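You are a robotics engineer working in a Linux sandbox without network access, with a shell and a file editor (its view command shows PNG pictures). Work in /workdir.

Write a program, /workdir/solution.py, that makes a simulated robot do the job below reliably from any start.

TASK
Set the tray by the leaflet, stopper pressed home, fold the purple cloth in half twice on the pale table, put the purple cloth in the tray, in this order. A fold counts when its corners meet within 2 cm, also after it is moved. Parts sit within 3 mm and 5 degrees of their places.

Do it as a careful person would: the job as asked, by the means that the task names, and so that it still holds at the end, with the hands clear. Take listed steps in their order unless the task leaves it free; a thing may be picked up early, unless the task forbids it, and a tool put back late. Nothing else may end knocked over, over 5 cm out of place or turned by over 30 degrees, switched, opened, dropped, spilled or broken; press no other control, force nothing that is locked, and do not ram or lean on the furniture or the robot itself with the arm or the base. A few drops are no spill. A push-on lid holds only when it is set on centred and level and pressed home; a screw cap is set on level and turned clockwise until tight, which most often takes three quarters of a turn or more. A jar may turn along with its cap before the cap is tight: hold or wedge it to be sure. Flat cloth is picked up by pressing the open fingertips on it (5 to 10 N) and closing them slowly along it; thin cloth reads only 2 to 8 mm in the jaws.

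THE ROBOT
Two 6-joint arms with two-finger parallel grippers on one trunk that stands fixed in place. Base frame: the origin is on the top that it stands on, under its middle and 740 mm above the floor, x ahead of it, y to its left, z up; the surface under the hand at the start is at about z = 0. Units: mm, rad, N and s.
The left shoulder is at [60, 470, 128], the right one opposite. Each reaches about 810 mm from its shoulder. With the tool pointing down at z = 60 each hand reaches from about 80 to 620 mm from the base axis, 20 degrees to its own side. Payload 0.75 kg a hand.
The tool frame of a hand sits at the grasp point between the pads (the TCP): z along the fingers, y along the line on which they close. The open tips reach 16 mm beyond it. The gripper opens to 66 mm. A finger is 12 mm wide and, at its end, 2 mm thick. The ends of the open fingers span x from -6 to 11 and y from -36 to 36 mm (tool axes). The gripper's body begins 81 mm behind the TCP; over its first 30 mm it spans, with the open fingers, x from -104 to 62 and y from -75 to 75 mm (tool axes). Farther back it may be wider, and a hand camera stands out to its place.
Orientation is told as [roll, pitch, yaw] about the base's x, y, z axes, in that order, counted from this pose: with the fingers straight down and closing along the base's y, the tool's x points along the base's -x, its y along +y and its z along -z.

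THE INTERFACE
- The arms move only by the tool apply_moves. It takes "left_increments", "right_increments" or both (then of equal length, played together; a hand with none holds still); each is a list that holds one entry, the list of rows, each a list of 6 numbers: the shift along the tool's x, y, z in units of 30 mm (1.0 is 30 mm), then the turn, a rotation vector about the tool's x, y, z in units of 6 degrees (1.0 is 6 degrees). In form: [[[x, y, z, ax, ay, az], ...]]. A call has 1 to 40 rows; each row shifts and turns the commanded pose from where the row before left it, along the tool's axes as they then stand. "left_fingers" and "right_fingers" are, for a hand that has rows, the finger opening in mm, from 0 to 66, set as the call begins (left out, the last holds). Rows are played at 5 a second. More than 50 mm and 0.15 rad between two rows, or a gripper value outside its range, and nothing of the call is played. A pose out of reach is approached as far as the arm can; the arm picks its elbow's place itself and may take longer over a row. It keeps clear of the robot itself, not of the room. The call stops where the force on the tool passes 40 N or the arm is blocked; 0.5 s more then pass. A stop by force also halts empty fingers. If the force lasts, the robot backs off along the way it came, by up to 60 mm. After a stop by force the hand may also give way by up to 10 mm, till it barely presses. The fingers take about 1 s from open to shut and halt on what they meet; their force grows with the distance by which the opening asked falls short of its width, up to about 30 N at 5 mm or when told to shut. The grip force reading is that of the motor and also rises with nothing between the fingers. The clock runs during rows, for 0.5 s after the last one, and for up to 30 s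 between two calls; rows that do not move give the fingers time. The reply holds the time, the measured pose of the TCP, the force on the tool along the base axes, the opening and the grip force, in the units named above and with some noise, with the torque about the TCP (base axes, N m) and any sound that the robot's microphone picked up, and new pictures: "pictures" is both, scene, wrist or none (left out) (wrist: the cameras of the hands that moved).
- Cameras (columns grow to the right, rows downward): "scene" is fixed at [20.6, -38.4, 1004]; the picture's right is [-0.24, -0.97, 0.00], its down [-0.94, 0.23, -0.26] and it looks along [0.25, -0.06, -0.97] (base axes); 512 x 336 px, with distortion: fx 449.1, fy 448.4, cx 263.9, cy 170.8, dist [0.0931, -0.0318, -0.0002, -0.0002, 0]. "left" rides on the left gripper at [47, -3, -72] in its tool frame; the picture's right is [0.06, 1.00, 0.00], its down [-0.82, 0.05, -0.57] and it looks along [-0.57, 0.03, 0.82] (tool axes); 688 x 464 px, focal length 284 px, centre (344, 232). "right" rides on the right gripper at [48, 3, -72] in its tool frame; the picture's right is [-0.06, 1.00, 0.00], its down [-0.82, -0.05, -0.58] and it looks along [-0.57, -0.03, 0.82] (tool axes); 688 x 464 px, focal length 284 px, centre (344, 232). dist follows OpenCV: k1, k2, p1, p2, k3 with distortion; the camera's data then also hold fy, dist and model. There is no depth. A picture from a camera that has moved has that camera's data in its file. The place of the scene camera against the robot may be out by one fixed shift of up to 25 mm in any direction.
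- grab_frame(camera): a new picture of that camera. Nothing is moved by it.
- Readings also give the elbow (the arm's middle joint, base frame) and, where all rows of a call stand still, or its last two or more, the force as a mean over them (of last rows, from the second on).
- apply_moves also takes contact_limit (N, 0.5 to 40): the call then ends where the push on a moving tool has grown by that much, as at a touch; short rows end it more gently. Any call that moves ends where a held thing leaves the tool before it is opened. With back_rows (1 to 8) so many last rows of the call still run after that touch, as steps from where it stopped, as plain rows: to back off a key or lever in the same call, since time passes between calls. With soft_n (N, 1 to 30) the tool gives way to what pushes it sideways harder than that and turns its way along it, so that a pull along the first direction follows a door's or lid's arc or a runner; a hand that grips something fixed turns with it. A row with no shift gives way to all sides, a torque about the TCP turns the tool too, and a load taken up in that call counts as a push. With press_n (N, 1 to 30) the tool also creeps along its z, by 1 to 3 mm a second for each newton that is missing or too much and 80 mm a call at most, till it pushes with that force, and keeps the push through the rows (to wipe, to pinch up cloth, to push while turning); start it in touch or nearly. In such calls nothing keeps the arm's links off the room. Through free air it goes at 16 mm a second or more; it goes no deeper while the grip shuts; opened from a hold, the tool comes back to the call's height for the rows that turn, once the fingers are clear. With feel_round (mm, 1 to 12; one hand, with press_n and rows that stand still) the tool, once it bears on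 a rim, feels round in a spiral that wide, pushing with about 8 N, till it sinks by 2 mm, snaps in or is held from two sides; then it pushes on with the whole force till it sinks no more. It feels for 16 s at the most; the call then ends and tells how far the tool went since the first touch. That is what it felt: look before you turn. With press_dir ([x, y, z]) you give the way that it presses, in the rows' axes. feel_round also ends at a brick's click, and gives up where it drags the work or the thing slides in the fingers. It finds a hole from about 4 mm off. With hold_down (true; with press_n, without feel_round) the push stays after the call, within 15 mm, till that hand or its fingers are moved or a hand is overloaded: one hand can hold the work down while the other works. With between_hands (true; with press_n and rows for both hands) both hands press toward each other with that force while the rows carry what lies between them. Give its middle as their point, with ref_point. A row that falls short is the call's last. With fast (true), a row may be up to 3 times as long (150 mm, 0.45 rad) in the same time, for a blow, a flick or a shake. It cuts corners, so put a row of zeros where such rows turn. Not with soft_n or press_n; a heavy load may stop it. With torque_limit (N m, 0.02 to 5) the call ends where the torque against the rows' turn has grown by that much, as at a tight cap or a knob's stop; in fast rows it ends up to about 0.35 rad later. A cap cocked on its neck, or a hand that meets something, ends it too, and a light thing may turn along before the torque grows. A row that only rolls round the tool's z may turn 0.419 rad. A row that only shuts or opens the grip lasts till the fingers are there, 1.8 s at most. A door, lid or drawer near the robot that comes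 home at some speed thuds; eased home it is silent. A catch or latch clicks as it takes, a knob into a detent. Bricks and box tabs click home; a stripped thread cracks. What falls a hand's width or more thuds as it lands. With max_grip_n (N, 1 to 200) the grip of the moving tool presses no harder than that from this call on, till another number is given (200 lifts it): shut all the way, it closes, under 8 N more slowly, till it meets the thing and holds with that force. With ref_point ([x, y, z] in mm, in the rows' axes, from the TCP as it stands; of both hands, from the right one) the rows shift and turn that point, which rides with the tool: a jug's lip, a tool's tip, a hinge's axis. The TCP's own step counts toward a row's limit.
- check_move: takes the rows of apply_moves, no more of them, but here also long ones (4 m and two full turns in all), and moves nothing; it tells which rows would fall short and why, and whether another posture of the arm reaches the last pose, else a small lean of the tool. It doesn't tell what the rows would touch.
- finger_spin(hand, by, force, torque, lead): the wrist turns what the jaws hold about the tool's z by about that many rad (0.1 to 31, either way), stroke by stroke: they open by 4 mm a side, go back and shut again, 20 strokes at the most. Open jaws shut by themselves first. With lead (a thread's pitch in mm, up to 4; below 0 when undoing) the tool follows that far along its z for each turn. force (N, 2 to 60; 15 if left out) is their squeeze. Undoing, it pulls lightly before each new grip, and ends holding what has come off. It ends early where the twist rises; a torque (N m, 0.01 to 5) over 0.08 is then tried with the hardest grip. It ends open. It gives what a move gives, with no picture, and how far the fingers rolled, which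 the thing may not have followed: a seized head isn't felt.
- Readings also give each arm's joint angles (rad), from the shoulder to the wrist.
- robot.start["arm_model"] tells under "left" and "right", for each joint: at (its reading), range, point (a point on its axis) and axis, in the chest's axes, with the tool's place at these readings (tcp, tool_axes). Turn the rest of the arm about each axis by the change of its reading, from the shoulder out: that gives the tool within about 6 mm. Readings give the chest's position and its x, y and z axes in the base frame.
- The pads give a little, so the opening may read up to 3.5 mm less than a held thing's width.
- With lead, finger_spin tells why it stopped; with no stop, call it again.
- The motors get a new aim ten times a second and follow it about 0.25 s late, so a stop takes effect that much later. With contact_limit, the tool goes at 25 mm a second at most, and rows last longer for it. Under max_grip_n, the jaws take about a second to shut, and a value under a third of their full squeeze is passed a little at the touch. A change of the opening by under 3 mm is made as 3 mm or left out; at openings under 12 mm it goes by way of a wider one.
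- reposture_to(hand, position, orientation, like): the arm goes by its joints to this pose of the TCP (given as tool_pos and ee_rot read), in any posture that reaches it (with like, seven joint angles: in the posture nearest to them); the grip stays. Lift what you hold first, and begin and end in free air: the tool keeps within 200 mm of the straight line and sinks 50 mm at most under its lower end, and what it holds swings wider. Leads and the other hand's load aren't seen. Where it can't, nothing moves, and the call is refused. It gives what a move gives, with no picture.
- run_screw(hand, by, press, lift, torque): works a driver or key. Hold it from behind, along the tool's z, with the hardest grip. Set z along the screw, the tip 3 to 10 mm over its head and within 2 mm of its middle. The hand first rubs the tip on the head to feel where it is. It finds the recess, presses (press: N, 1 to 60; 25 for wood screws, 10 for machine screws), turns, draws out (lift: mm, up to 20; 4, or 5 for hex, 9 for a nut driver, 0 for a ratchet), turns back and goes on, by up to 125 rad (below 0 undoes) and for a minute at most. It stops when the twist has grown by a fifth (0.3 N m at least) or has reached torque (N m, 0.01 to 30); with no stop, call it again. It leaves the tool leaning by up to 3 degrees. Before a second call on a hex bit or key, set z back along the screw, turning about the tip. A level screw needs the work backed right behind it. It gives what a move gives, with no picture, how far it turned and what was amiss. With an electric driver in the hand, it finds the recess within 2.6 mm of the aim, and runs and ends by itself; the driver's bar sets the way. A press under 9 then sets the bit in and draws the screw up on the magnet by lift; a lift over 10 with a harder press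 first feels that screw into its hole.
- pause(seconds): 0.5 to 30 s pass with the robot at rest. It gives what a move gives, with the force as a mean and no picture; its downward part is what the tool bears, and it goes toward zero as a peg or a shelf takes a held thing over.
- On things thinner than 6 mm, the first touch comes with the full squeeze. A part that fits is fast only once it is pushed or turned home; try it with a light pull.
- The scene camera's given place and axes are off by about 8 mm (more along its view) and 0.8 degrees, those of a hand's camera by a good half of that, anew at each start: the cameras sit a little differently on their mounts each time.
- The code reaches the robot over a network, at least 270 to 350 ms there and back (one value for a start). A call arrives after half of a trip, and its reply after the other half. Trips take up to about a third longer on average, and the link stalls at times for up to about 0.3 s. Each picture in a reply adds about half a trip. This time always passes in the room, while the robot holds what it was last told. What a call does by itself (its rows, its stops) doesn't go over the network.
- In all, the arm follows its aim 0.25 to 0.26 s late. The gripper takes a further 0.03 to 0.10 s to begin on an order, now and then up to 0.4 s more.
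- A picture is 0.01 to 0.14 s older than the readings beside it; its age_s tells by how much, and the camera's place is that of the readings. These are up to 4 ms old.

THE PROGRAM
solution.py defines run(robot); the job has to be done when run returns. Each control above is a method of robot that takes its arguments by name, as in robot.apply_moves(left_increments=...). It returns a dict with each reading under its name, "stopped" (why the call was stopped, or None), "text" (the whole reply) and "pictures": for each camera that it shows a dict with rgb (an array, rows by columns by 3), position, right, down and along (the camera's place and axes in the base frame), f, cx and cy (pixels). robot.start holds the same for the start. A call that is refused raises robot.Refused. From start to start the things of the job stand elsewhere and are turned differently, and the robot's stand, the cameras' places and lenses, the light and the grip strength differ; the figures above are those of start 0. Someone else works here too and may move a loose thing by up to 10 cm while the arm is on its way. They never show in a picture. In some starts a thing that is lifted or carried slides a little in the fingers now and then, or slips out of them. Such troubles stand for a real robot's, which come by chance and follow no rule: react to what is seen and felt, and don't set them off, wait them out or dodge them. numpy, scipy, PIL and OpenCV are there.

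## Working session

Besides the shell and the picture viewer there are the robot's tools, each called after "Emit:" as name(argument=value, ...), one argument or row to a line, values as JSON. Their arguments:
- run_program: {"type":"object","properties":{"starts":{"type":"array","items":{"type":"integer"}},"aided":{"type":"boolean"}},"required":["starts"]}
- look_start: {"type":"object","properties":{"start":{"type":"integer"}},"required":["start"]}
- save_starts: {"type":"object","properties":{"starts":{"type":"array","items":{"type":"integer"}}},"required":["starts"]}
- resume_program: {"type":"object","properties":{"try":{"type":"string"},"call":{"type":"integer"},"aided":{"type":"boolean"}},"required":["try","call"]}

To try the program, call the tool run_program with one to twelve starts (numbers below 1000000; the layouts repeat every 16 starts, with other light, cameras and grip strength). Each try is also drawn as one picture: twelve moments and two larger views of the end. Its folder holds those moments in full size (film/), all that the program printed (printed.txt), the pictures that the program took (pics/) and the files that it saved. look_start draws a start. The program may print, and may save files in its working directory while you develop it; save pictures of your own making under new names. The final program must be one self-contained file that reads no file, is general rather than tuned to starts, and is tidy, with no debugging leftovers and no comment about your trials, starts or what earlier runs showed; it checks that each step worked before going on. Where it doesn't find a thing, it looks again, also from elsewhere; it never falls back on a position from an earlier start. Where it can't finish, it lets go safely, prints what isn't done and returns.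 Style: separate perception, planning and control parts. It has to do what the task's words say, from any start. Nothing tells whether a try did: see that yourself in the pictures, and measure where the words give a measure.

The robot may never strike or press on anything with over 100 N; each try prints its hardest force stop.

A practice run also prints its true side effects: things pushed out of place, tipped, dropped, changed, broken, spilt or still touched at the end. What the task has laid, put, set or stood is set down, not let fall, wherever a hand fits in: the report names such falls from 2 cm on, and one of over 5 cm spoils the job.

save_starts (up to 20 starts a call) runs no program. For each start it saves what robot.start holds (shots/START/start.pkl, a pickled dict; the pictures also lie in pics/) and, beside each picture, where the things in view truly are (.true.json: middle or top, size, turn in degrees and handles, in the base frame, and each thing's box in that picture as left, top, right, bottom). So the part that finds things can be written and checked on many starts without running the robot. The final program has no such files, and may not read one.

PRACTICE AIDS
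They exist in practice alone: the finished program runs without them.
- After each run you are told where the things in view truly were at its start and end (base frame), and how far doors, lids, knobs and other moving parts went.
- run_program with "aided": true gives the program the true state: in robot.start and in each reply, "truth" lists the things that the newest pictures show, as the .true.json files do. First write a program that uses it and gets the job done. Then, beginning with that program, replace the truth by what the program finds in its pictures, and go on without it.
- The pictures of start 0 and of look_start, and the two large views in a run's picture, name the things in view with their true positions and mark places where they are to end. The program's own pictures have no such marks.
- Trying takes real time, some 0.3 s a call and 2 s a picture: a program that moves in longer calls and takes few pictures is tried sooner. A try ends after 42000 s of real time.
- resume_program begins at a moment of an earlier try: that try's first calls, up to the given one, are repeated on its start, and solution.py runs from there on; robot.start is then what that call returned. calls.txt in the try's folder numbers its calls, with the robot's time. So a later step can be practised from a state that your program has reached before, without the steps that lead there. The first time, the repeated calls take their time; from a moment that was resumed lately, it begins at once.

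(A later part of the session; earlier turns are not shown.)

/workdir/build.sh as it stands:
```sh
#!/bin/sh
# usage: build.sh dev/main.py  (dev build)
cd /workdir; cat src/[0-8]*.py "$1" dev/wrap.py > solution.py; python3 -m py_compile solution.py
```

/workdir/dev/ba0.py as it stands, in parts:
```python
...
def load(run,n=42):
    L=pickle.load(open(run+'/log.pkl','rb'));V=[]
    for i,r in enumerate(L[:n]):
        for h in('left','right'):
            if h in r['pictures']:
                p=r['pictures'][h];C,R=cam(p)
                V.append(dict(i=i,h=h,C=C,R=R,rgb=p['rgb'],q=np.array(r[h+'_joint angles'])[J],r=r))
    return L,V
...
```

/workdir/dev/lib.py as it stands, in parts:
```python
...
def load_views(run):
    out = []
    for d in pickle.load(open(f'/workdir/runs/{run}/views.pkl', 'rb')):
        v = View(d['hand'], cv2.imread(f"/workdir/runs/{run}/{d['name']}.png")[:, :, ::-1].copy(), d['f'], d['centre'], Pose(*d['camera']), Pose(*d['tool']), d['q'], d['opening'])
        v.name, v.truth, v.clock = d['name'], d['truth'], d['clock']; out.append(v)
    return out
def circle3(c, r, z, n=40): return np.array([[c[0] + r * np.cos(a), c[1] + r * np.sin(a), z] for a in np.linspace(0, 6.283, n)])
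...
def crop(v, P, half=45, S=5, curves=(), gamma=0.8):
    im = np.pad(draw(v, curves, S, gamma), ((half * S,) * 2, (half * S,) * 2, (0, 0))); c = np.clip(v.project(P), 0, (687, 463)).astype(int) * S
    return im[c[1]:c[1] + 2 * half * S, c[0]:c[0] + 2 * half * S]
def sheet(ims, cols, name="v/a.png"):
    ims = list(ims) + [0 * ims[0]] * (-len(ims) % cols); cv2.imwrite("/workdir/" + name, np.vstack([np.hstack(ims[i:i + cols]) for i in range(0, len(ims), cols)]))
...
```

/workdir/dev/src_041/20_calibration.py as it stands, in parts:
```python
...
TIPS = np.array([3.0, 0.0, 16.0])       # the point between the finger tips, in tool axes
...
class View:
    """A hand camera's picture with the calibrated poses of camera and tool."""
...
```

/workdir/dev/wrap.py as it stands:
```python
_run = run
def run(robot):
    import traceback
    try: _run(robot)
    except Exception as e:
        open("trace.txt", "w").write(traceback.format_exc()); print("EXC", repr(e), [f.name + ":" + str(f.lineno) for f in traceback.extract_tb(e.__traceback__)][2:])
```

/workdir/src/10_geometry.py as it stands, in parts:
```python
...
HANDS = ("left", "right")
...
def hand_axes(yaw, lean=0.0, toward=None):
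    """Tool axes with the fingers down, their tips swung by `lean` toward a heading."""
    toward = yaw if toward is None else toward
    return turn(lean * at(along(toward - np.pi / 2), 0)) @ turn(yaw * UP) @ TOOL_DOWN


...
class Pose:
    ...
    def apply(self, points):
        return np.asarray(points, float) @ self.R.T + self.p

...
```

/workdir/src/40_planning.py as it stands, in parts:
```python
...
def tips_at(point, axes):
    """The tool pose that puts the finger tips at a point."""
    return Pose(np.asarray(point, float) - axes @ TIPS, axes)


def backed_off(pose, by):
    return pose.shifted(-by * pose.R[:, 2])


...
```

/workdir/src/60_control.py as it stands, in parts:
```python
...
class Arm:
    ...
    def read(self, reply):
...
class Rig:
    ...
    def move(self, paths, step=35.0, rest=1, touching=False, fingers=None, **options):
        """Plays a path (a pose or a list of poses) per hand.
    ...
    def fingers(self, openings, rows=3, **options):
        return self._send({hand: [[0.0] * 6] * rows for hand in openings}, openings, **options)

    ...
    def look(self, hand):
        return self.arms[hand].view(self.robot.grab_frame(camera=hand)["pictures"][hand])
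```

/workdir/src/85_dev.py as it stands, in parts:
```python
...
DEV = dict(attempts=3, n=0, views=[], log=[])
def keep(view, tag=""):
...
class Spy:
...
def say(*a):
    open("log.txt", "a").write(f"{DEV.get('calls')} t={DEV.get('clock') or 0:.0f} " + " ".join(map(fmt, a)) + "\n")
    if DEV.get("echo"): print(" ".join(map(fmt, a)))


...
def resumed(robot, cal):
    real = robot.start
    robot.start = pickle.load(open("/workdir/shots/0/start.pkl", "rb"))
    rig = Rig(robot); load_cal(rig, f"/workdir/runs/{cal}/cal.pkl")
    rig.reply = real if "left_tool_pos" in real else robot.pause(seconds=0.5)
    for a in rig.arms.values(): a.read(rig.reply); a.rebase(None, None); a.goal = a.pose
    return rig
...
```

```bash
cd /workdir && cat src/25_parts_seeing.py; cat dev/lib.py | head -40
```

```text
# =============================================================================
# Perception: the round parts, the tray, the board and the leaflet
# =============================================================================

TABLE_AREA = (30.0, 600.0, -600.0, 440.0)       # x from, x to, y from, y to
BOARD_TOP = TRAY_FLOOR = 8.0


def ramp(value, low, high):
    return np.clip((value - low) / (high - low), 0, 1)


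def tealness(view):
    return ramp(view.tints[0], -0.05, -0.25) * ramp(view.tints[2], 20, 40)


def whiteness(view):
    red, blue, light = view.tints
    tint = np.hypot(red - 0.02, blue + 0.02)
    return ramp(tint, 0.22, 0.08) * ramp(light, 50, 110)


def corkness(view):
    red, blue, light = view.tints
    warmth = np.log(light * (1 - np.exp(np.minimum(blue - red, 0))) + 15) - 1.5 * np.clip(blue, -0.7, 0)
    return ramp(warmth - cv2.blur(warmth, (91, 91)), -0.2, 0.7) * ramp(red, 0.05, 0.15)


def brassness(view):
    return ramp(view.tints[1], -0.35, -0.7)


@dataclass(frozen=True, eq=False)
class Shape:
    """A body of revolution: its outline and its sharp edges as (height, radius)."""
    name: str
    profile: tuple
    circles: tuple
    likeness: object
    side_tilts: tuple = (np.pi / 2,)    # tilts of the axis when it lies on its side

    @property
    def height(self):
        return self.profile[-1][0]

    @property
    def radius(self):
        return max(r for _, r in self.profile)

    def radius_at(self, heights):
        return np.interp(heights, *np.transpose(self.profile), left=-1, right=-1)

    def edge_points(self, eye):
        """The points and tangents of all edges that show from `eye`, in the shape's own axes."""
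        angles = np.linspace(0, 2 * np.pi, 32, endpoint=False)
        points = [at_level(r * along(angles), h) for h, r in self.circles]
        tangents = [at_level(along(angles + np.pi / 2), 0)] * len(self.circles)
        h = np.arange(1.5, self.height, 3.0)
        r, slope = self.radius_at(h), self.radius_at(h + 0.5) - self.radius_at(h - 0.5)
        cosine = (r + slope * (eye[2] - h)) / max(np.hypot(*eye[:2]), 1e-3)
        shows = np.abs(cosine) < 0.98
        for side in (-1, 1):
            outward = along(heading(eye) + side * np.arccos(cosine[shows]))
            points.append(np.c_[outward * r[shows, None], h[shows]])
            tangents.append(at_level(outward * slope[shows, None], 1))
        points, tangents = np.concatenate(points), unit(np.concatenate(tangents))
        sight = points + np.array([2, 5, 9, 14, 20, 28, 40])[:, None, None] * unit(eye - points)
        hidden = np.hypot(sight[..., 0], sight[..., 1]) < self.radius_at(sight[..., 2]) - 0.4
        return points[~hidden.any(0)], tangents[~hidden.any(0)]


FLASK = Shape("flask", ((0, 17), (2, 18), (46, 18), (52, 16.5), (57, 13), (59, 10.5), (72, 10.5)),
              ((0.5, 17.5), (72, 10.5), (72, 6.7)), tealness)
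STOPPER = Shape("stopper", ((0, 6), (10, 6.5), (10.1, 12.5), (20.5, 12.5), (22, 11.2)),
                ((0, 6), (10.1, 12.5), (20.5, 12.5), (22, 11.2)), corkness, (np.pi / 2, 1.0))
BOWL = Shape("bowl", ((0, 22), (7, 22), (12, 25.5), (22, 28), (42, 29)),
             ((0, 22), (42, 29.1), (42, 26.3)), whiteness, (1.45,))
SMALL_RING = Shape("small ring", ((0, 22.4), (10, 22.4)), ((10, 22.4), (10, 19.0)), brassness)
LARGE_RING = Shape("large ring", ((0, 26.3), (7, 26.3)), ((7, 26.3), (7, 23.0)), brassness)
RINGS = {SMALL_RING: (102, 55), LARGE_RING: (102, -42)}      # places in the tray's own axes
SEATS = {FLASK: SMALL_RING, STOPPER: FLASK, BOWL: LARGE_RING}


@dataclass
class Part:
    """A shape at a place; `support` tells how well the pictures bear that out (0 to 1)."""
    shape: Shape
    centre: np.ndarray
    axis: np.ndarray = field(default_factory=UP.copy)
    support: float = 0.0

    @classmethod
    def resting(cls, shape, xy, level, axis=UP):
        part = cls(shape, at(xy, 0), np.array(axis, float))
        return part.moved(Pose(UP * (level - part.lowest), np.eye(3)))

    def point(self, height):
        return self.centre + (height - self.shape.height / 2) * self.axis

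    @property
    def foot(self):
        return self.point(0)

    @property
    def top(self):
        return self.point(self.shape.height)

    @property
    def lowest(self):
        return self.surface()[:, 2].min()

    @property
    def tilt(self):
        return angle_between(self.axis, UP)

    @property
    def frame(self):
        return Pose(self.foot, swing(UP, self.axis))

    def moved(self, pose):
        return Part(self.shape, pose.apply(self.centre), pose.R @ self.axis, self.support)

    def surface(self):
        angles = np.linspace(0, 2 * np.pi, 12, endpoint=False)
        return self.frame.apply(np.concatenate([at_level(r * along(angles), h)
                                                for h, r in self.shape.profile]))

    def distance(self, points):
        """Roughly how far points are from the part's surface."""
        local = self.frame.inverse().apply(points)
        height = np.clip(local[..., 2], 0, self.shape.height)
        aside = np.hypot(local[..., 0], local[..., 1]) - self.shape.radius_at(height)
        beyond = np.abs(local[..., 2] - height)
        return np.where(aside > 0, np.hypot(aside, beyond), np.where(beyond > 0, beyond, aside))


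def nearest_views(views, point, count=4):
    weights = np.array([view.value_at(view.clear, point[None])[1][0] for view in views])
    return [views[k] for k in np.argsort(-weights)[:count] if weights[k] > 0]


def edge_rater(views, part, blur=0.0):
    """A function that rates small moves (shift and turn) of a part by the edges in the views."""
    frame, sightings = part.frame, []
    for view in views:
        points, tangents = part.shape.edge_points(frame.inverse().apply(view.camera.p))
        points, tangents = frame.apply(points), tangents @ frame.R.T
        weights = view.value_at(view.clear, points)[1]
        tx, ty = unit(view.project(points + tangents) - view.project(points)).T
        edges = cv2.GaussianBlur(view.edges, (0, 0), blur) if blur else view.edges
        sightings.append((view, edges, points, np.c_[ty * ty, -2 * tx * ty, tx * tx], weights))
    total = sum(sighting[-1].sum() for sighting in sightings) + 5

    def rate(moves):
        score = np.zeros(len(moves))
        for view, edges, points, across, weights in sightings:
            moved = points + moves[:, None, :3] + np.cross(moves[:, None, 3:], points - part.centre)
            strength = np.sqrt(np.maximum((sample(edges, view.project(moved)) * across).sum(-1), 0))
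            score += strength / (strength + 0.08) @ weights
        return score / total

    return rate


def fit_part(views, part, freedom, reach=2.0):
    """Fits a part to the views' edges. It may move along the rows of `freedom` (shift, turn)."""
    for blur, step in ((1.5, reach / 2), (0.0, 0.4)):
        rate = edge_rater(views, part, blur)
        amounts, support = climb(lambda rows: rate(rows @ freedom), np.zeros(len(freedom)),
                                 [step] * len(freedom), 3)
        move = amounts @ freedom
        part = Part(part.shape, part.centre + move[:3], turn(move[3:]) @ part.axis, support)
    return part


def free_moves(part):
    """All five ways in which a round part can move, each scaled to about 1 mm."""
    return np.vstack([np.eye(6)[:3], np.c_[np.zeros((2, 3)), part.frame.R[:, :2].T / 28]])


LEVEL_MOVES = np.eye(6)[:2]


def best_shift(views, part, reach):
    """The part, shifted sideways to where the edges fit it best."""
    steps = np.arange(-reach, reach + 0.1, 2.0)
    moves = np.pad(lattice(steps, steps), ((0, 0), (0, 4)))
    scores = edge_rater(views, part, 1.0 if reach > 8 else 0.0)(moves)
    return Part(part.shape, part.centre + moves[np.argmax(scores), :3], part.axis, scores.max())


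def refit_upright(views, part, reach=8):
    """A part that stands in a known seat, fitted anew: it can only have shifted sideways."""
    fits = [fit_part(views, best_shift(views, Part(part.shape, part.centre + rise * UP), reach),
                     LEVEL_MOVES) for rise in (-3, -1.5, 0, 1.5, 3)]
    part = max(fits, key=lambda fit: fit.support)
    if part.shape not in RINGS:
        part.support *= ramp(colour_match(views, part), 0.0, 0.4)
    return part


def refit(views, part, reach=8):
    """A part that is known to be near a place, fitted anew. One that stands is set plumb."""
    guesses = [part] + [replace(part, axis=-part.axis)] * (part.tilt > 1)
    part = max((fit_part(views, best_shift(views, guess, reach), free_moves(guess), 3.0)
                for guess in guesses), key=lambda fit: fit.support)
    plumb = fit_part(views, Part(part.shape, part.centre), np.eye(6)[:3], 1.5)
    if part.tilt < 0.05 or part.tilt < 0.16 and plumb.support > part.support - 0.05:
        part = plumb
    part.support *= ramp(colour_match(views, part), 0.0, 0.4)
    return part


def held_part(view, guess):
    """A part in the fingers, in tool axes, from that hand's picture."""
    x, y, z = view.tool.R.T
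    part = guess.moved(view.tool)
    freedom = np.array([[*x, 0, 0, 0], [*z, 0, 0, 0], [*y / 2, 0, 0, 0], [0, 0, 0, *y / 28]])
    part = fit_part([view], part, freedom, 4.0)
    return part.moved(view.tool.inverse())


def colour_spots(views, shape, room):
    """The places where the views agree on a patch of the shape's colour, and how well."""
    xs, ys = np.arange(*TABLE_AREA[:2], 5.0), np.arange(*TABLE_AREA[2:], 5.0)
    images = [shape.likeness(view) for view in views]
    best = np.zeros((len(xs), len(ys)))
    around = (shape.radius / 5 + shape.height / 11) * along(np.linspace(0, 2 * np.pi, 12, endpoint=False))
    for z in (0.6 * shape.radius, shape.height - 4, shape.height + 6):
        points = at_level(lattice(xs, ys), z)
        votes = vote(views, images, points).reshape(best.shape)
        filled = ndimage.grey_closing(votes, 3)
        filled, votes = (cv2.GaussianBlur(image, (0, 0), shape.radius / 15) for image in (filled, votes))
        surround = np.max([ndimage.shift(votes, step, order=1, mode="nearest") for step in around], 0)
        best = np.maximum(best, (filled - surround) * room.may_hold(points).reshape(best.shape))
    peaks = np.argwhere((best == ndimage.maximum_filter(best, 7)) & (best > 0.02))
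    return [(np.array([xs[i], ys[j]]), best[i, j] / best.max()) for i, j in peaks]


def colour_match(views, part):
    heights = np.linspace(0.5, 0.85, 12) * part.shape.height
    inside = np.c_[0.6 * part.shape.radius_at(heights)[:, None] * along(2.4 * np.arange(12)), heights]
    return float(vote(views, [part.shape.likeness(view) for view in views], part.frame.apply(inside)).mean())


def fit_any_way(views, shape, spot, level):
    """The best fit of a part near a spot: standing, lying or upside down."""
    def merit(part):
        return part.support * (1.05 if part.tilt < 0.4 else 1)

    axes = [UP, -UP] + [at(np.sin(tilt) * along(angle), np.cos(tilt)) for tilt in shape.side_tilts
                        for angle in np.linspace(0, 2 * np.pi, 20, endpoint=False)]
    guesses = [best_shift(views, Part.resting(shape, spot, level + rise, axis), 10 + shape.height / 6)
               for axis, rise in [(UP, 4), (UP, 9 - 1.5 * level)] + [(axis, 1) for axis in axes]]
    fits = [fit_part(views, guess, free_moves(guess), 3.0)
            for guess in [max(guesses[:3], key=merit)] + sorted(guesses[3:], key=merit)[-4:]]
    for part in fits:
        part.support *= ramp(colour_match(views, part), 0.0, 0.4) * ramp(part.lowest, -12, -3)
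    return max(fits, key=merit)


def find_part(views, shape, room, ghosts=(), last=None):
    """The likeliest part of a shape on the table, or None.

    `ghosts` are places found empty, and `last` is where a hand has last had the part.
    """
    spots = [(spot, 0.7 + 0.3 * strength + (0 if last is None else 0.4 * ramp(dist(spot, last), 250, 80)))
             for spot, strength in colour_spots(views, shape, room)
             if all(dist(spot, ghost[:2]) > 20 for ghost in ghosts)]
    best, best_merit = None, 0.0
    for spot, weight in sorted(spots, key=lambda spot: -spot[1])[:8]:
        if best_merit > 0.72 * weight:
            break
        part = fit_any_way(nearest_views(views, at(spot, shape.radius)), shape, spot, room.level(spot))
        if part.support * weight > best_merit and all(dist(part.centre, ghost) > 25 for ghost in ghosts):
            best, best_merit = part, part.support * weight
    return best


@dataclass
class Slab:
    """A flat rectangular thing on the table."""
    size: tuple
    centre: np.ndarray
    yaw: float
    support: float = 0.0

    def point(self, u, v):
        return self.centre + u * along(self.yaw) + v * along(self.yaw + np.pi / 2)

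    def local(self, points):
        return (points[..., :2] - self.centre) @ along(self.yaw + np.array([0, np.pi / 2])).T

    def aside(self, points):
        """The distance of points from the slab, seen from above; negative within it."""
        beyond = np.abs(self.local(points)) - np.array(self.size[:2]) / 2
        return np.linalg.norm(np.maximum(beyond, 0), axis=-1) + np.minimum(beyond.max(-1), 0)

    def distance(self, points):
        aside, above = self.aside(points), points[..., 2] - self.size[2]
        return np.where((aside > 0) & (above > 0), np.hypot(aside, above), np.maximum(aside, above))


def find_slab(views, size, centre, reach, yaws):
    """A rectangle of dark wood on the pale table, near `centre`."""
    half = np.array(size[:2]) / 2
    normals = np.repeat([(1, 0), (-1, 0), (0, 1), (0, -1)], 8, axis=0)
    border = (normals + normals[:, ::-1] * np.tile(np.linspace(-0.9, 0.9, 8), 4)[:, None]) * half
    xs, ys = (np.arange(c - reach - 200, c + reach + 200, 2.0) for c in centre)
    darkness = [2 * view.tints[0] - np.log(view.tints[2]) for view in views]
    grid = at_level(lattice(xs, ys), 0.8 * size[2])
    steps = []
    for view, image in zip(views, darkness):
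        value, weight = view.value_at(image, grid)
        steps.append(np.dstack([value, weight]).reshape(len(xs), len(ys), 2))

    def score(rows, gap):
        cos, sin = np.cos(rows[:, 2, None]), np.sin(rows[:, 2, None])
        total, weights = 0.0, 3.0
        pairs = [np.stack([rows[:, 1, None] + sin * u + cos * v - ys[0],
                           rows[:, 0, None] + cos * u - sin * v - xs[0]], -1) / 2
                 for u, v in ((border - gap * normals).T, (border + gap * normals).T)]
        for image in steps:
            inside, outside = sample(image, pairs[0]), sample(image, pairs[1])
            weight = np.minimum(inside[..., 1], outside[..., 1])
            total += (np.tanh((inside[..., 0] - outside[..., 0]) / 0.4) * weight).sum(1)
            weights += weight.sum(1)
        return total / weights

    shifts = np.arange(-reach, reach + 1, 10.0)
    rows = lattice(centre[0] + shifts, centre[1] + shifts, yaws)
    best = rows[np.argmax(score(rows, 12))]
    for gap in (7, 3):
        best, support = climb(lambda rows: score(rows, gap), best, [gap / 2, gap / 2, gap / 300], 3)
    return Slab(size, best[:2], best[2], support)


def find_tray(views):
    """The tray, with its first axis toward the end that holds the rings, and the rings."""
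    tray = find_slab(views, (300, 210, 22), (320, -365), 130, np.radians(np.arange(-135, -44, 5)))
    rings = {shape: Part.resting(shape, tray.point(*place), TRAY_FLOOR) for shape, place in RINGS.items()}
    seen = [refit_upright(nearest_views(views, ring.centre), ring, 10) for ring in rings.values()]
    shifts = [ring.centre - rings[ring.shape].centre for ring in seen if ring.support > 0.55]
    shift = np.mean(shifts, axis=0)[:2] if shifts else np.zeros(2)
    tray.centre = tray.centre + shift
    return tray, {shape: Part(shape, ring.centre + at(shift, 0)) for shape, ring in rings.items()}


def find_board(views):
    return find_slab(views, (120, 220, 8), (300, 240), 110, np.radians(np.arange(-180, 0, 6)))


@dataclass
class Leaflet:
    """The face of the leaflet's stand, taken as a leaning wall that is well wider than it."""
    foot: float
    slant: float
    SLOPE = 0.555

    @classmethod
    def through(cls, points):
        points = points[(points[:, 2] > 15) & (points[:, 2] < 270) & (np.abs(points[:, 1]) < 330)]
        rows = lattice(np.arange(420.0, 600.0, 2.0), np.arange(-0.25, 0.25, 0.01))
        gaps = (points[:, 0] - cls.SLOPE * points[:, 2]) - rows[:, :1] - rows[:, 1:] * points[:, 1]
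        votes = np.exp(-(gaps / 4) ** 2).sum(1)
        return cls(*rows[np.argmax(votes)]) if votes.max() > 12 else None

    def distance(self, points):
        y = np.clip(points[..., 1], -345, 215)
        face = self.foot + self.slant * y + self.SLOPE * points[..., 2]
        before, beside = (face - points[..., 0]) / np.hypot(1, self.SLOPE), np.abs(points[..., 1] - y)
        return np.where(beside > 0, np.hypot(np.maximum(before, 0), beside), before)


import glob, pickle, sys
exec("".join(open(f).read() for f in sorted(glob.glob('/workdir/src/[0-8]*.py'))))
def load_views(run):
    out = []
    for d in pickle.load(open(f'/workdir/runs/{run}/views.pkl', 'rb')):
        v = View(d['hand'], cv2.imread(f"/workdir/runs/{run}/{d['name']}.png")[:, :, ::-1].copy(), d['f'], d['centre'], Pose(*d['camera']), Pose(*d['tool']), d['q'], d['opening'])
        v.name, v.truth, v.clock = d['name'], d['truth'], d['clock']; out.append(v)
    return out
def circle3(c, r, z, n=40): return np.array([[c[0] + r * np.cos(a), c[1] + r * np.sin(a), z] for a in np.linspace(0, 6.283, n)])
def rect3(t, z, key='centre'):
    a = np.radians(t['yaw']); u, w = along(a) * t['size'][0] / 2, along(a + np.pi / 2) * t['size'][1] / 2; c = np.array(t[key][:2])
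    return np.array([at(c + i * u + j * w, z) for i, j in ((1, 1), (1, -1), (-1, -1), (-1, 1), (1, 1))])
def draw(v, curves, S=2, gamma=0.8, colour=(0, 255, 0)):
    im = (255 * (cv2.resize(v.rgb[:, :, ::-1], None, fx=S, fy=S, interpolation=cv2.INTER_CUBIC) / 255.) ** gamma).astype(np.uint8)
    for c in curves:
        p = (v.project(c) + .5) * S - .5
        if len(p) == 1: cv2.circle(im, tuple(np.round(p[0]).astype(int)), 2, colour, -1)
        else: cv2.polylines(im, [np.round(p * 16).astype(np.int32)], False, colour, 1, cv2.LINE_AA, 4)
    return im
def recal(run):
    """views of a run, with poses from a fresh calibration on its survey"""
    st = pickle.load(open("/workdir/shots/0/start.pkl", "rb")); arms = {h: Arm(h, st) for h in HANDS}; vs = load_views(run); f = f"/workdir/runs/{run}/recal.pkl"
    if not os.path.exists(f):
        sv = [v for v in vs if "survey" in v.name]
        cal = Calibration(sv, {h: a.chain for h, a in arms.items()}, {h: [v.tool.inverse() @ v.camera for v in sv if v.hand == h][0] for h in HANDS}); cal.solve()
        pickle.dump(({h: (cal.result(h)[0], cal.result(h)[1].p, cal.result(h)[1].R) for h in HANDS}, cal.points), open(f, "wb"))
    c, pts = pickle.load(open(f, "rb"))
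    for v in vs: v.tool = arms[v.hand].chain.forward(v.q + c[v.hand][0]); v.camera = v.tool @ Pose(*c[v.hand][1:])
    return vs, pts
def crop(v, P, half=45, S=5, curves=(), gamma=0.8):
    im = np.pad(draw(v, curves, S, gamma), ((half * S,) * 2, (half * S,) * 2, (0, 0))); c = np.clip(v.project(P), 0, (687, 463)).astype(int) * S
    return im[c[1]:c[1] + 2 * half * S, c[0]:c[0] + 2 * half * S]
def sheet(ims, cols, name="v/a.png"):
    ims = list(ims) + [0 * ims[0]] * (-len(ims) % cols); cv2.imwrite("/workdir/" + name, np.vstack([np.hstack(ims[i:i + cols]) for i in range(0, len(ims), cols)]))
class Mock:
    """kinematic stand-in: follows rows exactly, shows the start pictures"""
    class Refused(Exception): pass
    def __init__(s, k=0):
        s.start = pickle.load(open(f"/workdir/shots/{k}/start.pkl", "rb")); s.arms = {h: Arm(h, s.start) for h in HANDS}; s.state = dict(s.start, text="", stopped=None)
        s.cmd = {h: a.chain.forward(a.command) for h, a in s.arms.items()}; s.rows = 0
```

```bash
cd /workdir && grep -hE "seen .* stopper|check stopper.*\[-2" runs/056_start*/log.txt | sed 's/ t=[0-9]*//' | cut -c1-100 | head -40; cat > dev/g1.py <<'E'
exec(open('/workdir/dev/lib.py').read())
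ims=[]
vs=load_views('056_start38'); L=[l for l in open('/workdir/runs/056_start38/log.txt') if l.startswith('126 ')]; t=float(L[0].split()[1][2:])
sel=[v for v in vs if v.clock<=t+.6][-4:]
for v in sel: ims.append(crop(v,np.array([152,-42,21.]),110,1))
vs=load_views('056_start46'); L=[l for l in open('/workdir/runs/056_start46/log.txt') if l.startswith('66 ')]; t=float(L[0].split()[1][2:])
sel=[v for v in vs if v.clock<=t+.6][-4:]
for v in sel: ims.append(crop(v,np.array([133,45,11.]),55,2,[circle3((133,45),12.5,20.5)]))
sheet(ims,4)
E
python3 dev/g1.py
```

```text
65 seen left stopper [321 240 22.3] tilt 0 sup 0.72 | err [0.3 0.6 1.3] 0 last 0.707
86 check stopper [149 40 11.4] tilt 0 sup 0.59 | err [1.1 0.2 0.4] 0 [-275 504 -70]
90 seen right stopper [149 42 11.5] tilt 0 sup 0.57 | err [1.3 2.4 0.5] 0 last 0.581
46 seen left stopper [269 190 21.8] tilt 0 sup 0.73 | err [6.0 -0.3 0.8] 0 last 0.716
65 check stopper [130 -40 10.2] tilt 0 sup 0.59 | err [5.8 -0.2 -0.8] 0 [-233 456 -70]
68 seen right stopper [128 -39 10.8] tilt 12 sup 0.53 | err [3.9 1.2 -0.2] 0 last 0.533
70 seen right stopper [127 -40 11.9] tilt 13 sup 0.52 | err [3.3 0.4 0.9] 0 last 0.512
99 seen right stopper [366 -494 86] tilt 24 sup 0.76 | err [3.7 -1.2 1.1] 23 last 0.742
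49 seen left stopper [290 246 22.8] tilt 0 sup 0.71 | err [0.0 -1.7 1.8] 0 last 0.69
68 seen right stopper [152 -39 10.8] tilt 0 sup 0.52 | err [3.0 -0.7 -0.2] 0 last 0.502
92 seen left stopper [276 293 20.8] tilt 0 sup 0.67 | err [-5.7 6.0 -0.2] 0 last 0.651
113 check stopper [150 40 10.0] tilt 0 sup 0.57 | err [0.7 1.4 -1.0] 0 [-222 457 -68]
117 seen right stopper [150 42 9.1] tilt 0 sup 0.53 | err [1.1 2.7 -1.9] 0 last 0.498
82 seen left stopper [355 304 18.8] tilt 0 sup 0.67 | err [-5.3 -4.5 -2.2] 0 last 0.654
103 check stopper [152 38 10.2] tilt 0 sup 0.56 | err [-8.3 -3.3 -0.8] 0 [-218 464 -67]
107 seen right stopper [154 39 8.4] tilt 0 sup 0.55 | err [-6.0 -2.5 -2.6] 0 last 0.536
122 check stopper [153 52 -10.3] tilt 11 sup 0.05 | err [36 -30 -21.3] 180 [-216 478 -88]
137 seen right stopper [111 78 7.4] tilt 175 sup 0.62 | err [-6.0 -3.8 -3.6] 180 last 0.627
176 seen left stopper [139 -34 10.7] tilt 91 sup 0.57 | err [-9.5 -4.1 -1.3] 90 last 0.571
196 check stopper [147 40 11.0] tilt 0 sup 0.55 | err [-8.6 -4.3 0.0] 0 [-221 465 -70]
200 seen right stopper [150 41 8.3] tilt 0 sup 0.57 | err [-6.4 -3.2 -2.7] 0 last 0.588
67 seen left stopper [333 247 23.3] tilt 0 sup 0.67 | err [6.5 -2.9 2.3] 0 last 0.665
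87 check stopper [152 38 11.0] tilt 0 sup 0.53 | err [5.5 -1.8 -0.0] 0 [-291 487 -70]
91 seen right stopper [151 41 13.5] tilt 0 sup 0.57 | err [4.5 0.9 2.5] 0 last 0.56
66 seen left stopper [360 242 20.5] tilt 0 sup 0.68 | err [6.4 -3.3 -0.5] 0 last 0.66
83 check stopper [151 41 10.3] tilt 0 sup 0.52 | err [2.7 -1.5 -0.7] 0 [-251 529 -69]
87 seen right stopper [151 42 10.8] tilt 0 sup 0.52 | err [2.7 -0.7 -0.2] 0 last 0.509
42 seen left stopper [310 232 21.0] tilt 0 sup 0.70 | err [-4.9 -1.8 -0.0] 0 last 0.665
62 check stopper [130 39 10.9] tilt 0 sup 0.68 | err [-5.5 -2.5 -0.1] 0 [-226 493 -70]
66 seen right stopper [133 45 10.9] tilt 0 sup 0.71 | err [-3.1 3.0 -0.1] 0 last 0.688
81 check stopper [128 47 1.9] tilt 13 sup 0.13 | err [-7.5 -90 -9.1] 180 [-229 500 -79]
111 seen right stopper [132 141 8.9] tilt 177 sup 0.65 | err [-3.3 3.9 -2.1] 180 last 0.673
143 seen left stopper [130 134 9.9] tilt 178 sup 0.63 | err [-4.8 -2.9 -1.1] 180 last 0.658
175 seen left stopper [213 214 43] tilt 73 sup 0.19 | err [78 77 32] 180 last 0.22
206 seen left stopper [201 183 9.4] tilt 116 sup 0.38 | err [66 46 -1.6] 180 last 0.364
236 seen left stopper [364 282 -1.5] tilt 35 sup 0.14 | err [229 145 -12.5] 180 last 0.0628
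267 seen left stopper [371 284 5.4] tilt 109 sup 0.22 | err [236 147 -5.6] 180 last 0.274
326 seen left stopper [304 94 19.1] tilt 48 sup 0.00 | err [169 -43 8.1] 180 last 0.0201
396 seen left stopper [363 281 -3.6] tilt 53 sup 0.15 | err [228 144 -14.6] 180 last 0.0412
427 seen left stopper [342 285 9.2] tilt 71 sup 0.27 | err [207 148 -1.8] 180 last 0.276
```

View /workdir/v/a.png

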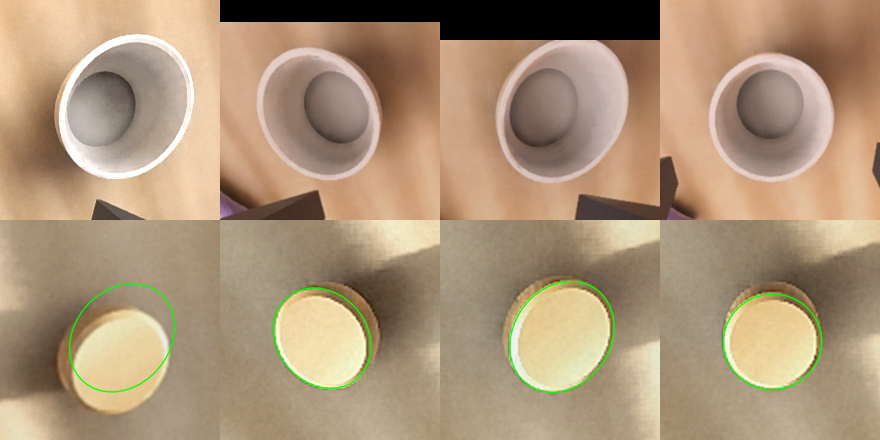

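```bash
cd /workdir && sed -n 66,77p runs/056_start46/calls.txt | cut -c1-200; sed -n 1,135p src/20_calibration.py
```

```text
66 167.3 s apply_moves
67 169.5 s apply_moves
68 170.8 s apply_moves
69 172.0 s apply_moves
70 173.3 s apply_moves
71 175.1 s apply_moves
72 176.4 s apply_moves
73 177.6 s apply_moves
74 178.9 s apply_moves
75 180.8 s apply_moves
76 182.2 s apply_moves
77 183.7 s apply_moves
# =============================================================================
# Perception: pictures and self-calibration
# =============================================================================

TIPS = np.array([3.0, 0.0, 16.0])       # the point between the finger tips, in tool axes
FULL_OPEN = 66.0


@dataclass
class View:
    """A hand camera's picture with the calibrated poses of camera and tool."""
    hand: str
    rgb: np.ndarray
    f: float
    centre: np.ndarray
    camera: Pose
    tool: Pose
    q: np.ndarray
    opening: float

    def project(self, points):
        local = self.camera.inverse().apply(points)
        return local[..., :2] / np.maximum(local[..., 2:], 1e-3) * self.f + self.centre

    def rays(self, pixels):
        flat = (np.asarray(pixels, float) - self.centre) / self.f
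        return unit(np.concatenate([flat, np.ones_like(flat[..., :1])], -1) @ self.camera.R.T)

    def on_level(self, pixels, z):
        rays = self.rays(pixels)
        return self.camera.p + rays * (z - self.camera.p[2]) / np.minimum(rays[..., 2:], -1e-3)

    @cached_property
    def clear(self):
        """Mask of the pixels that the hand's own fingers do not cover."""
        mask = np.ones(self.rgb.shape[:2], np.uint8)
        outline = np.array([(11, -2, 17), (-4, -2, 18), (-36, -3, -60), (-36, 70, -60),
                            (17, 70, -33), (17, 30, -29)], float) + (0, self.opening / 2, 0)
        for side in (-1, 1):
            pixels = self.project(self.tool.apply(outline * (1, side, 1)))
            cv2.fillPoly(mask, [pixels.astype(np.int32)], 0)
        return mask > 0

    @cached_property
    def tints(self):
        """Log ratios of red and of blue to green, and the brightness, for each pixel."""
        smooth = cv2.GaussianBlur(self.rgb.astype(np.float32), (0, 0), 0.7) + 4
        red, green, blue = np.moveaxis(smooth, -1, 0)
        return np.log(red / green), np.log(blue / green), smooth.max(-1)

    @cached_property
    def edges(self):
        """For each pixel, the colour gradient's products xx, xy and yy."""
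        image = cv2.GaussianBlur(np.log(self.rgb.astype(np.float32) + 25), (0, 0), 0.7)
        image = 2 * image - image.mean(-1, keepdims=True)
        dx, dy = cv2.Sobel(image, -1, 1, 0) / 8, cv2.Sobel(image, -1, 0, 1) / 8
        return np.dstack([(dx * dx).sum(-1), (dx * dy).sum(-1), (dy * dy).sum(-1)])

    def value_at(self, image, points):
        """The image's values where the points appear, and how much each of them counts."""
        pixels = self.project(points)
        nearness = (200 / np.maximum(np.linalg.norm(points - self.camera.p, axis=-1), 170)) ** 2
        return sample(image, pixels), (sample(self.clear, pixels) > 0.99) * nearness


def sample(image, pixels):
    """The image's values at sub-pixel places, given as an array of any shape; 0 outside it."""
    flat = np.clip(pixels, -9, 9999).astype(np.float32).reshape(-1, 2)
    rows = np.pad(flat, ((0, 1024 - len(flat) % 1024), (0, 0))).reshape(-1, 1024, 2)
    values = cv2.remap(image.astype(np.float32, copy=False), rows, None, cv2.INTER_LINEAR)
    return values.reshape(-1, *image.shape[2:])[:len(flat)].reshape(
        pixels.shape[:-1] + image.shape[2:])


def vote(views, images, points):
    """The mean of the images' values at points in space, over the views that show them."""
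    total = weights = np.zeros(points.shape[:-1])
    for view, image in zip(views, images):
        value, weight = view.value_at(image, points)
        total, weights = total + value * weight, weights + weight
    return total / (weights + 0.05)


def climb(score, start, steps, rounds=5):
    """Pattern search for the maximum of a score that rates many rows of unknowns at once."""
    best, moves = np.array(start, float), lattice(*[[0, -1, 1] if s else [0] for s in steps]) * steps
    for _ in range(rounds):
        for _ in range(8):
            scores = score(best + moves)
            best = best + moves[np.argmax(scores)]
            if not np.argmax(scores):
                break
        moves = moves / 2
    return best, float(scores.max())


def mount_from_fingers(views, mount):
    """Shifts a camera's mount until the open fingers' edges lie where its pictures show them."""
    edges = sum((view.edges[..., 0] + view.edges[..., 2]) ** 0.35 for view in views)
    lines = [((-2.2, 16), (8.2, 16)), ((-2.2, 16), (-5.8, -4)), ((8.4, 16), (14.9, -4)),
             ((3.8, -5), (0.2, -21)), ((3.8, -5), (8.0, -21))]
    flat = np.concatenate([np.linspace(a, b, 8) for a, b in lines])
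    points = np.concatenate([np.insert(flat, 1, side * views[0].opening / 2, axis=1)
                             for side in (-1, 1)])

    def score(shifts, image=edges):
        local = (points - mount.p - shifts[:, None]) @ mount.R
        return sample(image, local[..., :2] / local[..., 2:] * views[0].f + views[0].centre).mean(1)

    shifts = lattice(*[np.arange(-15.0, 15.1, 1.0)] * 3)
    start = shifts[np.argmax(score(shifts, cv2.GaussianBlur(edges, (0, 0), 1.5)))]
    return mount.shifted(climb(score, start, [0.4] * 3, 4)[0])


def nearest_to_rays(origins, rays, groups, count):
    """For each group of rays, the point that is closest to all of them."""
    across = np.eye(3) - rays[:, :, None] * rays[:, None, :]
    normal, rhs = np.tile(1e-6 * np.eye(3), (count, 1, 1)), np.zeros((count, 3))
    np.add.at(normal, groups, across)
    np.add.at(rhs, groups, np.einsum("nij,nj->ni", across, origins))
    return np.linalg.solve(normal, rhs[..., None])[..., 0]


def find_features(view):
    grey = cv2.cvtColor(view.rgb, cv2.COLOR_RGB2GRAY)
    grey = (255 * (grey / 255.0) ** 0.6).astype(np.uint8)
    sift = cv2.SIFT_create(1500, 3, 0.012, 12, 1.6, True)
    points, codes = sift.detectAndCompute(grey, view.clear.astype(np.uint8))
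    if codes is None:
        return np.zeros((0, 2)), np.zeros(0), np.zeros((0, 128), np.float32)
    return (np.array([k.pt for k in points]), np.array([k.size for k in points]),
            np.sqrt(codes / codes.sum(1, keepdims=True)))


def match_features(view_a, features_a, view_b, features_b):
```

```bash
cd /workdir && cat > dev/x8.py <<'E'
def run(robot):
    robot = Spy(robot); rig = resumed(robot, "056_start46"); arm = rig.arms["right"]
    def note(tag):
        keep(rig.look("right"), tag); t = DEV["truth"]["cork stopper"]; say(tag, arm.opening, arm.grip, arm.tips, np.array(t["centre"]), t["tilt"])
    note("a")
    for o in (29, 0):
        rig.fingers({"right": o}, rows=1); note(f"o{o}")
E
./build.sh dev/x8.py
```

```text
(no output)
```

Emit:
resume_program(
  try="056_start46",
  call=73,
  aided=true,
)

```text
start 46: the program ran to its end; ended at 182 s after 5 calls; force stops 0; side effects: none; picture: runs/057_start46/film.png
truly, at the start (base frame, mm): compress tray middle [312.0, -353.0, 11.0], turned -91.0 degrees; teal flask middle [415.0, 35.0, 36.0], turned -99.0 degrees; dipping bowl middle [291.0, 94.0, 21.0], turned -151.0 degrees; cork stopper middle [315.0, 234.0, 21.0], turned -88.0 degrees; purple cloth middle [311.0, -47.0, 20.0], its own corners [[336.0, -8.0, 2.0], [360.0, -130.0, 1.0], [275.0, -9.0, 20.0], [278.0, 51.0, 1.0]], 25% lying open; pale table top [285.0, -60.0, 0.0], turned -90.0 degrees; tray top [313.0, -308.0, 8.0], turned -91.0 degrees; leaflet middle [558.0, -69.0, 133.0], turned -93.0 degrees; small board middle [305.0, 233.0, 10.0], turned -88.0 degrees
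truly, at the end (base frame, mm): compress tray middle [312.0, -353.0, 11.0], turned -91.0 degrees; teal flask middle [361.0, -456.0, 44.0], turned -144.0 degrees; dipping bowl middle [291.0, 94.0, 21.0], turned -151.0 degrees; cork stopper middle [135.0, 137.0, 11.0], turned 162.0 degrees; purple cloth middle [311.0, -47.0, 20.0], its own corners [[336.0, -8.0, 2.0], [360.0, -130.0, 1.0], [275.0, -9.0, 20.0], [278.0, 51.0, 1.0]], 25% lying open; pale table top [285.0, -60.0, 0.0], turned -90.0 degrees; small board middle [304.0, 234.0, 10.0], turned -88.0 degrees; leaflet middle [558.0, -69.0, 133.0], turned -93.0 degrees
```

```bash
cd /workdir && cat runs/057*/log.txt; cat > dev/g1.py <<'E'
exec(open('/workdir/dev/lib.py').read())
ims=[]
for v in load_views(sys.argv[1]): ims.append(crop(v,v.tool.apply(TIPS),70,2,[v.tool.apply([(-2.2,s*v.opening/2,16),(8.3,s*v.opening/2,16)]) for s in (1,-1)]))
sheet(ims,min(len(ims),4))
E
python3 dev/g1.py 057_start46
```

```text
1 t=178 a 45 0 [133 45 7.9] [135 137 11.0] 180
3 t=179 o29 29 0 [134 45 7.9] [135 137 11.0] 180
5 t=181 o0 0 25.3 [133 44 8.0] [135 137 11.0] 180
```

View /workdir/v/a.png

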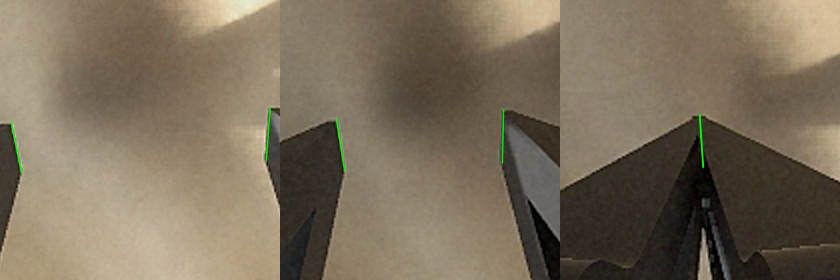

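```bash
cd /workdir && cat > dev/x8.py <<'E'
def run(robot):
    robot = Spy(robot); rig = resumed(robot, "056_start46"); arm = rig.arms["right"]
    def note(tag):
        keep(rig.look("right"), tag); t = DEV["truth"]["cork stopper"]; say(tag, arm.opening, arm.grip, arm.tips, np.array(t["centre"]), t["tilt"])
    note("a")
    pose = tips_at((133, 45, 8), hand_axes(-0.618))
    rig.move({"right": backed_off(pose, 29)}, fingers={"right": 45}, rest=2); note("near")
    for k in range(3): rig.fingers({"right": 45}, rows=1); note("wait")
    for h in (20, 10, 0): rig.move({"right": backed_off(pose, h)}, step=8); note(f"h{h}")
E
./build.sh dev/x8.py
```

```text
(no output)
```

Emit:
resume_program(
  try="056_start46",
  call=66,
  aided=true,
)

```text
start 46: the program ran to its end; ended at 184 s after 15 calls; force stops 0; side effects: none; picture: runs/058_start46/film.png
truly, at the start (base frame, mm): compress tray middle [312.0, -353.0, 11.0], turned -91.0 degrees; teal flask middle [415.0, 35.0, 36.0], turned -99.0 degrees; dipping bowl middle [291.0, 94.0, 21.0], turned -151.0 degrees; cork stopper middle [315.0, 234.0, 21.0], turned -88.0 degrees; purple cloth middle [311.0, -47.0, 20.0], its own corners [[336.0, -8.0, 2.0], [360.0, -130.0, 1.0], [275.0, -9.0, 20.0], [278.0, 51.0, 1.0]], 25% lying open; pale table top [285.0, -60.0, 0.0], turned -90.0 degrees; tray top [313.0, -308.0, 8.0], turned -91.0 degrees; leaflet middle [558.0, -69.0, 133.0], turned -93.0 degrees; small board middle [305.0, 233.0, 10.0], turned -88.0 degrees
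truly, at the end (base frame, mm): compress tray middle [312.0, -353.0, 11.0], turned -91.0 degrees; teal flask middle [361.0, -456.0, 44.0], turned -144.0 degrees; dipping bowl middle [291.0, 94.0, 21.0], turned -151.0 degrees; cork stopper middle [135.0, 137.0, 11.0], turned 162.0 degrees; purple cloth middle [311.0, -47.0, 20.0], its own corners [[336.0, -8.0, 2.0], [360.0, -130.0, 1.0], [275.0, -9.0, 20.0], [278.0, 51.0, 1.0]], 25% lying open; pale table top [285.0, -60.0, 0.0], turned -90.0 degrees; small board middle [304.0, 234.0, 10.0], turned -88.0 degrees; leaflet middle [558.0, -69.0, 133.0], turned -93.0 degrees
```

```bash
cd /workdir && cat runs/058*/log.txt
```

```text
1 t=167 a 66.1 0 [132 39 69] [136 42 11.0] 0
3 t=172 near 45 0 [132 46 47] [135 137 11.0] 180
5 t=174 wait 45 0 [132 46 46] [135 137 11.0] 180
7 t=175 wait 45 0.1 [132 46 46] [135 137 11.0] 180
9 t=177 wait 45 0 [132 46 46] [135 137 11.0] 180
11 t=179 h20 45 0 [132 44 27.2] [135 137 11.0] 180
13 t=181 h10 45 0 [134 46 19.8] [135 137 11.0] 180
15 t=183 h0 45 0 [133 45 8.2] [135 137 11.0] 180
```

```bash
cd /workdir; cat > dev/g2.py <<'E'
exec(open('/workdir/dev/lib.py').read())
np.set_printoptions(precision=2)
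rows=[]
for d in sorted(glob.glob('/workdir/runs/056_*')+glob.glob('/workdir/runs/042_*')+glob.glob('/workdir/runs/041_*')+glob.glob('/workdir/runs/033_*')):
    try: D=pickle.load(open(d+'/views.pkl','rb'))[:18]
    except Exception: continue
    for h in HANDS:
        T,B,C,F,M,K=[],[],[],[],[],[]
        for e in D:
            if e['hand']!=h: continue
            v=View(h,cv2.imread(f"{d}/{e['name']}.png")[:,:,::-1].copy(),e['f'],e['centre'],Pose(*e['camera']),Pose(*e['tool']),e['q'],e['opening'])
            r,b,l=v.tints; t=np.dstack([r,b]); ok=v.clear&(l>70)&(l<245)
            T.append(t[ok][::7]); M.append(np.median(t[ok],0))
            C.append(t[ok&(b>0.24)&(r>-0.12)][::3]); K.append(t[~v.clear&(l>15)&(l<110)][::5])
        T=np.concatenate(T); H,xe,ye=np.histogram2d(*T.T,bins=100,range=((-.4,.6),(-.8,.2))); i,j=np.unravel_index(np.argmax(ndimage.gaussian_filter(H,2)),H.shape)
        rows.append([xe[i],ye[j],*np.median(T,0),*np.median(np.concatenate(C),0),*np.median(np.concatenate(K),0)])
        if '056' in d: print(d[-7:],h,np.array(rows[-1]))
R=np.array(rows); print(len(R),'mean',R.mean(0),'\nsd',R.std(0),'\nmin',R.min(0),'\nmax',R.max(0)); print('sd rel mode',(R[:,4:6]-R[:,:2]).std(0),'rel med',(R[:,4:6]-R[:,2:4]).std(0),'rel fing',(R[:,4:6]-R[:,6:]).std(0))
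E
python3 dev/g2.py; cat dev/dry.py
```

```text
start33 left [ 0.19 -0.25  0.23 -0.26  0.22  0.37  0.22 -0.13]
start33 right [ 0.14 -0.19  0.19 -0.18  0.12  0.42  0.2  -0.08]
start36 left [ 0.2  -0.28  0.23 -0.29  0.21  0.39  0.25 -0.19]
start36 right [ 0.14 -0.2   0.17 -0.19  0.14  0.39  0.19 -0.1 ]
start38 left [ 0.22 -0.28  0.25 -0.28  0.22  0.36  0.24 -0.14]
start38 right [ 0.31 -0.27  0.39 -0.27  0.3   0.35  0.41 -0.17]
start39 left [ 0.19 -0.23  0.2  -0.22  0.19  0.43  0.23 -0.1 ]
start39 right [ 0.19 -0.23  0.23 -0.23  0.18  0.42  0.26 -0.1 ]
start41 left [ 0.11 -0.21  0.13 -0.2   0.12  0.45  0.09 -0.02]
start41 right [ 0.24 -0.27  0.32 -0.28  0.23  0.39  0.27 -0.09]
start42 left [ 0.08 -0.22  0.1  -0.22  0.06  0.42  0.08 -0.08]
start42 right [ 0.13 -0.22  0.17 -0.2   0.14  0.42  0.17 -0.11]
start45 left [ 0.15 -0.3   0.18 -0.3   0.17  0.35  0.17 -0.15]
start45 right [ 0.19 -0.27  0.25 -0.26  0.21  0.35  0.27 -0.19]
start46 left [ 0.14 -0.22  0.17 -0.22  0.14  0.42  0.16 -0.08]
start46 right [ 0.12 -0.2   0.14 -0.18  0.11  0.44  0.13 -0.06]
60 mean [ 0.16 -0.23  0.2  -0.23  0.16  0.41  0.19 -0.1 ] 
sd [0.04 0.04 0.05 0.04 0.05 0.03 0.06 0.06] 
min [ 0.08 -0.31  0.1  -0.31  0.06  0.34  0.08 -0.21] 
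max [ 0.31 -0.14  0.39 -0.14  0.3   0.48  0.41  0.01]
sd rel mode [0.02 0.02] rel med [0.03 0.02] rel fing [0.03 0.04]
exec(open('/workdir/dev/lib.py').read())
import json, traceback
os.chdir('/tmp')
def keep(v, tag=""): return v
quiet = len(sys.argv) > 2
_say = say; DEV['echo'] = 1
def say(*a):
    if not quiet or a[0] == "plan" and a[1] in sys.argv[2]: _say(*a)
def truth(k):
    T = {}
    for c in ("scene", "left", "right"):
        for t in json.load(open(f'/workdir/shots/{k}/pics/000_{c}.true.json'))["things"]: T[t["name"]] = t
    return T
def fake_heap(t, h):
    H = Heap.__new__(Heap); c = np.array(t["corners"])[:, :2]; g = lattice(np.arange(0, 700, 8.), np.arange(-400, 700, 8.))
    d = np.array([cv2.pointPolygonTest(c.astype(np.float32), tuple(map(float, p)), True) for p in g]); H.base = g[d > 0]
    H.tree = cKDTree(np.concatenate([at_level(g[(d > 0) & (10 + 1.3 * d > z)], z) for z in np.arange(3., h, 8)])); return H
def fake_crew(k):
    T = truth(k); crew = Crew(Mock(k)); L = T["leaflet"]; sl = -np.tan(np.radians(L["yaw"] + 90))
    room = crew.room = Room(Leaflet(L["centre"][0] - 96 - sl * L["centre"][1], sl))
    t = T["compress tray"]; room.tray = Slab((300, 210, 22), np.array(t["centre"][:2]), np.radians(t["yaw"]))
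    if "small board" in T: t = T["small board"]; room.board = Slab((120, 220, 8), np.array(t["centre"][:2]), np.radians(t["yaw"]))
    room.cloth = fake_heap(T["purple cloth"], 80)
    if "yellow t-shirt" in T: room.shirt = fake_heap(T["yellow t-shirt"], 125)
    for s, pl in RINGS.items(): room.parts[s] = Part.resting(s, room.tray.point(*pl), 8); room.parts[s].support = .7
    for s in SEATS:
        t = T.get(NAMES[s.name]); 
        if t: a = np.radians(t["tilt"]); room.parts[s] = Part(s, np.array(t["centre"]), at(np.sin(a) * along(np.radians(t["yaw"])), np.cos(a)), .7)
    return crew, T
if __name__ == "__main__":
    def refit(views, part, reach=8): return replace(part, support=.7)
    refit_upright = refit
    def held_part(view, guess): return replace(guess, support=.7)
    TrayWork.note_parts = TrayWork.note_part = TrayWork.look_again = lambda *a, **k: None
    _take = TrayWork.take
    def take(s, hand, part, grasp):
        m = s.rig.robot; m.width = grasp.width - 1.5; return _take(s, hand, part, grasp)
    TrayWork.take = take
    _pd = Crew.press_down; Crew.press_down = lambda s, h, p, lag, d=0: _pd(s, h, p.shifted(2.3 * UP), lag, 0) * 0
    _am = Mock.apply_moves
    def am(s, **kw):
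        for h in HANDS:
            if kw.get(h + "_fingers") == 0: kw[h + "_fingers"] = getattr(s, "width", 2)
        return _am(s, **kw)
    Mock.apply_moves = am
    for k in eval(sys.argv[1]):
        crew, T = fake_crew(k); print("== layout", k); t0 = time.time()
        try:
            for p in SURVEY + SECOND_SURVEY + SURVEY[:1]:
                crew.look_round([p])
                for a in crew.arms.values():
                    g = crew.room.clearance(a.pose.apply(hand_points(66))).min()
                    if g < 15: print("survey gap", p, g)
            w = TrayWork(crew, []); crew.map_room = lambda v: None
            def mc(part): print("  move cloth"); crew.room.cloth = fake_heap(dict(corners=[[300, -50, 0], [400, -50, 0], [400, -150, 0], [300, -150, 0]]), 60)
            w.set_tray(mc); w.confirm()
            print("  ok rows", crew.rig.robot.rows, "t %.0f" % (time.time() - t0))
        except Exception as e: print("  EXC", repr(e), [f.name + ":" + str(f.lineno) for f in traceback.extract_tb(e.__traceback__)][1:])
```

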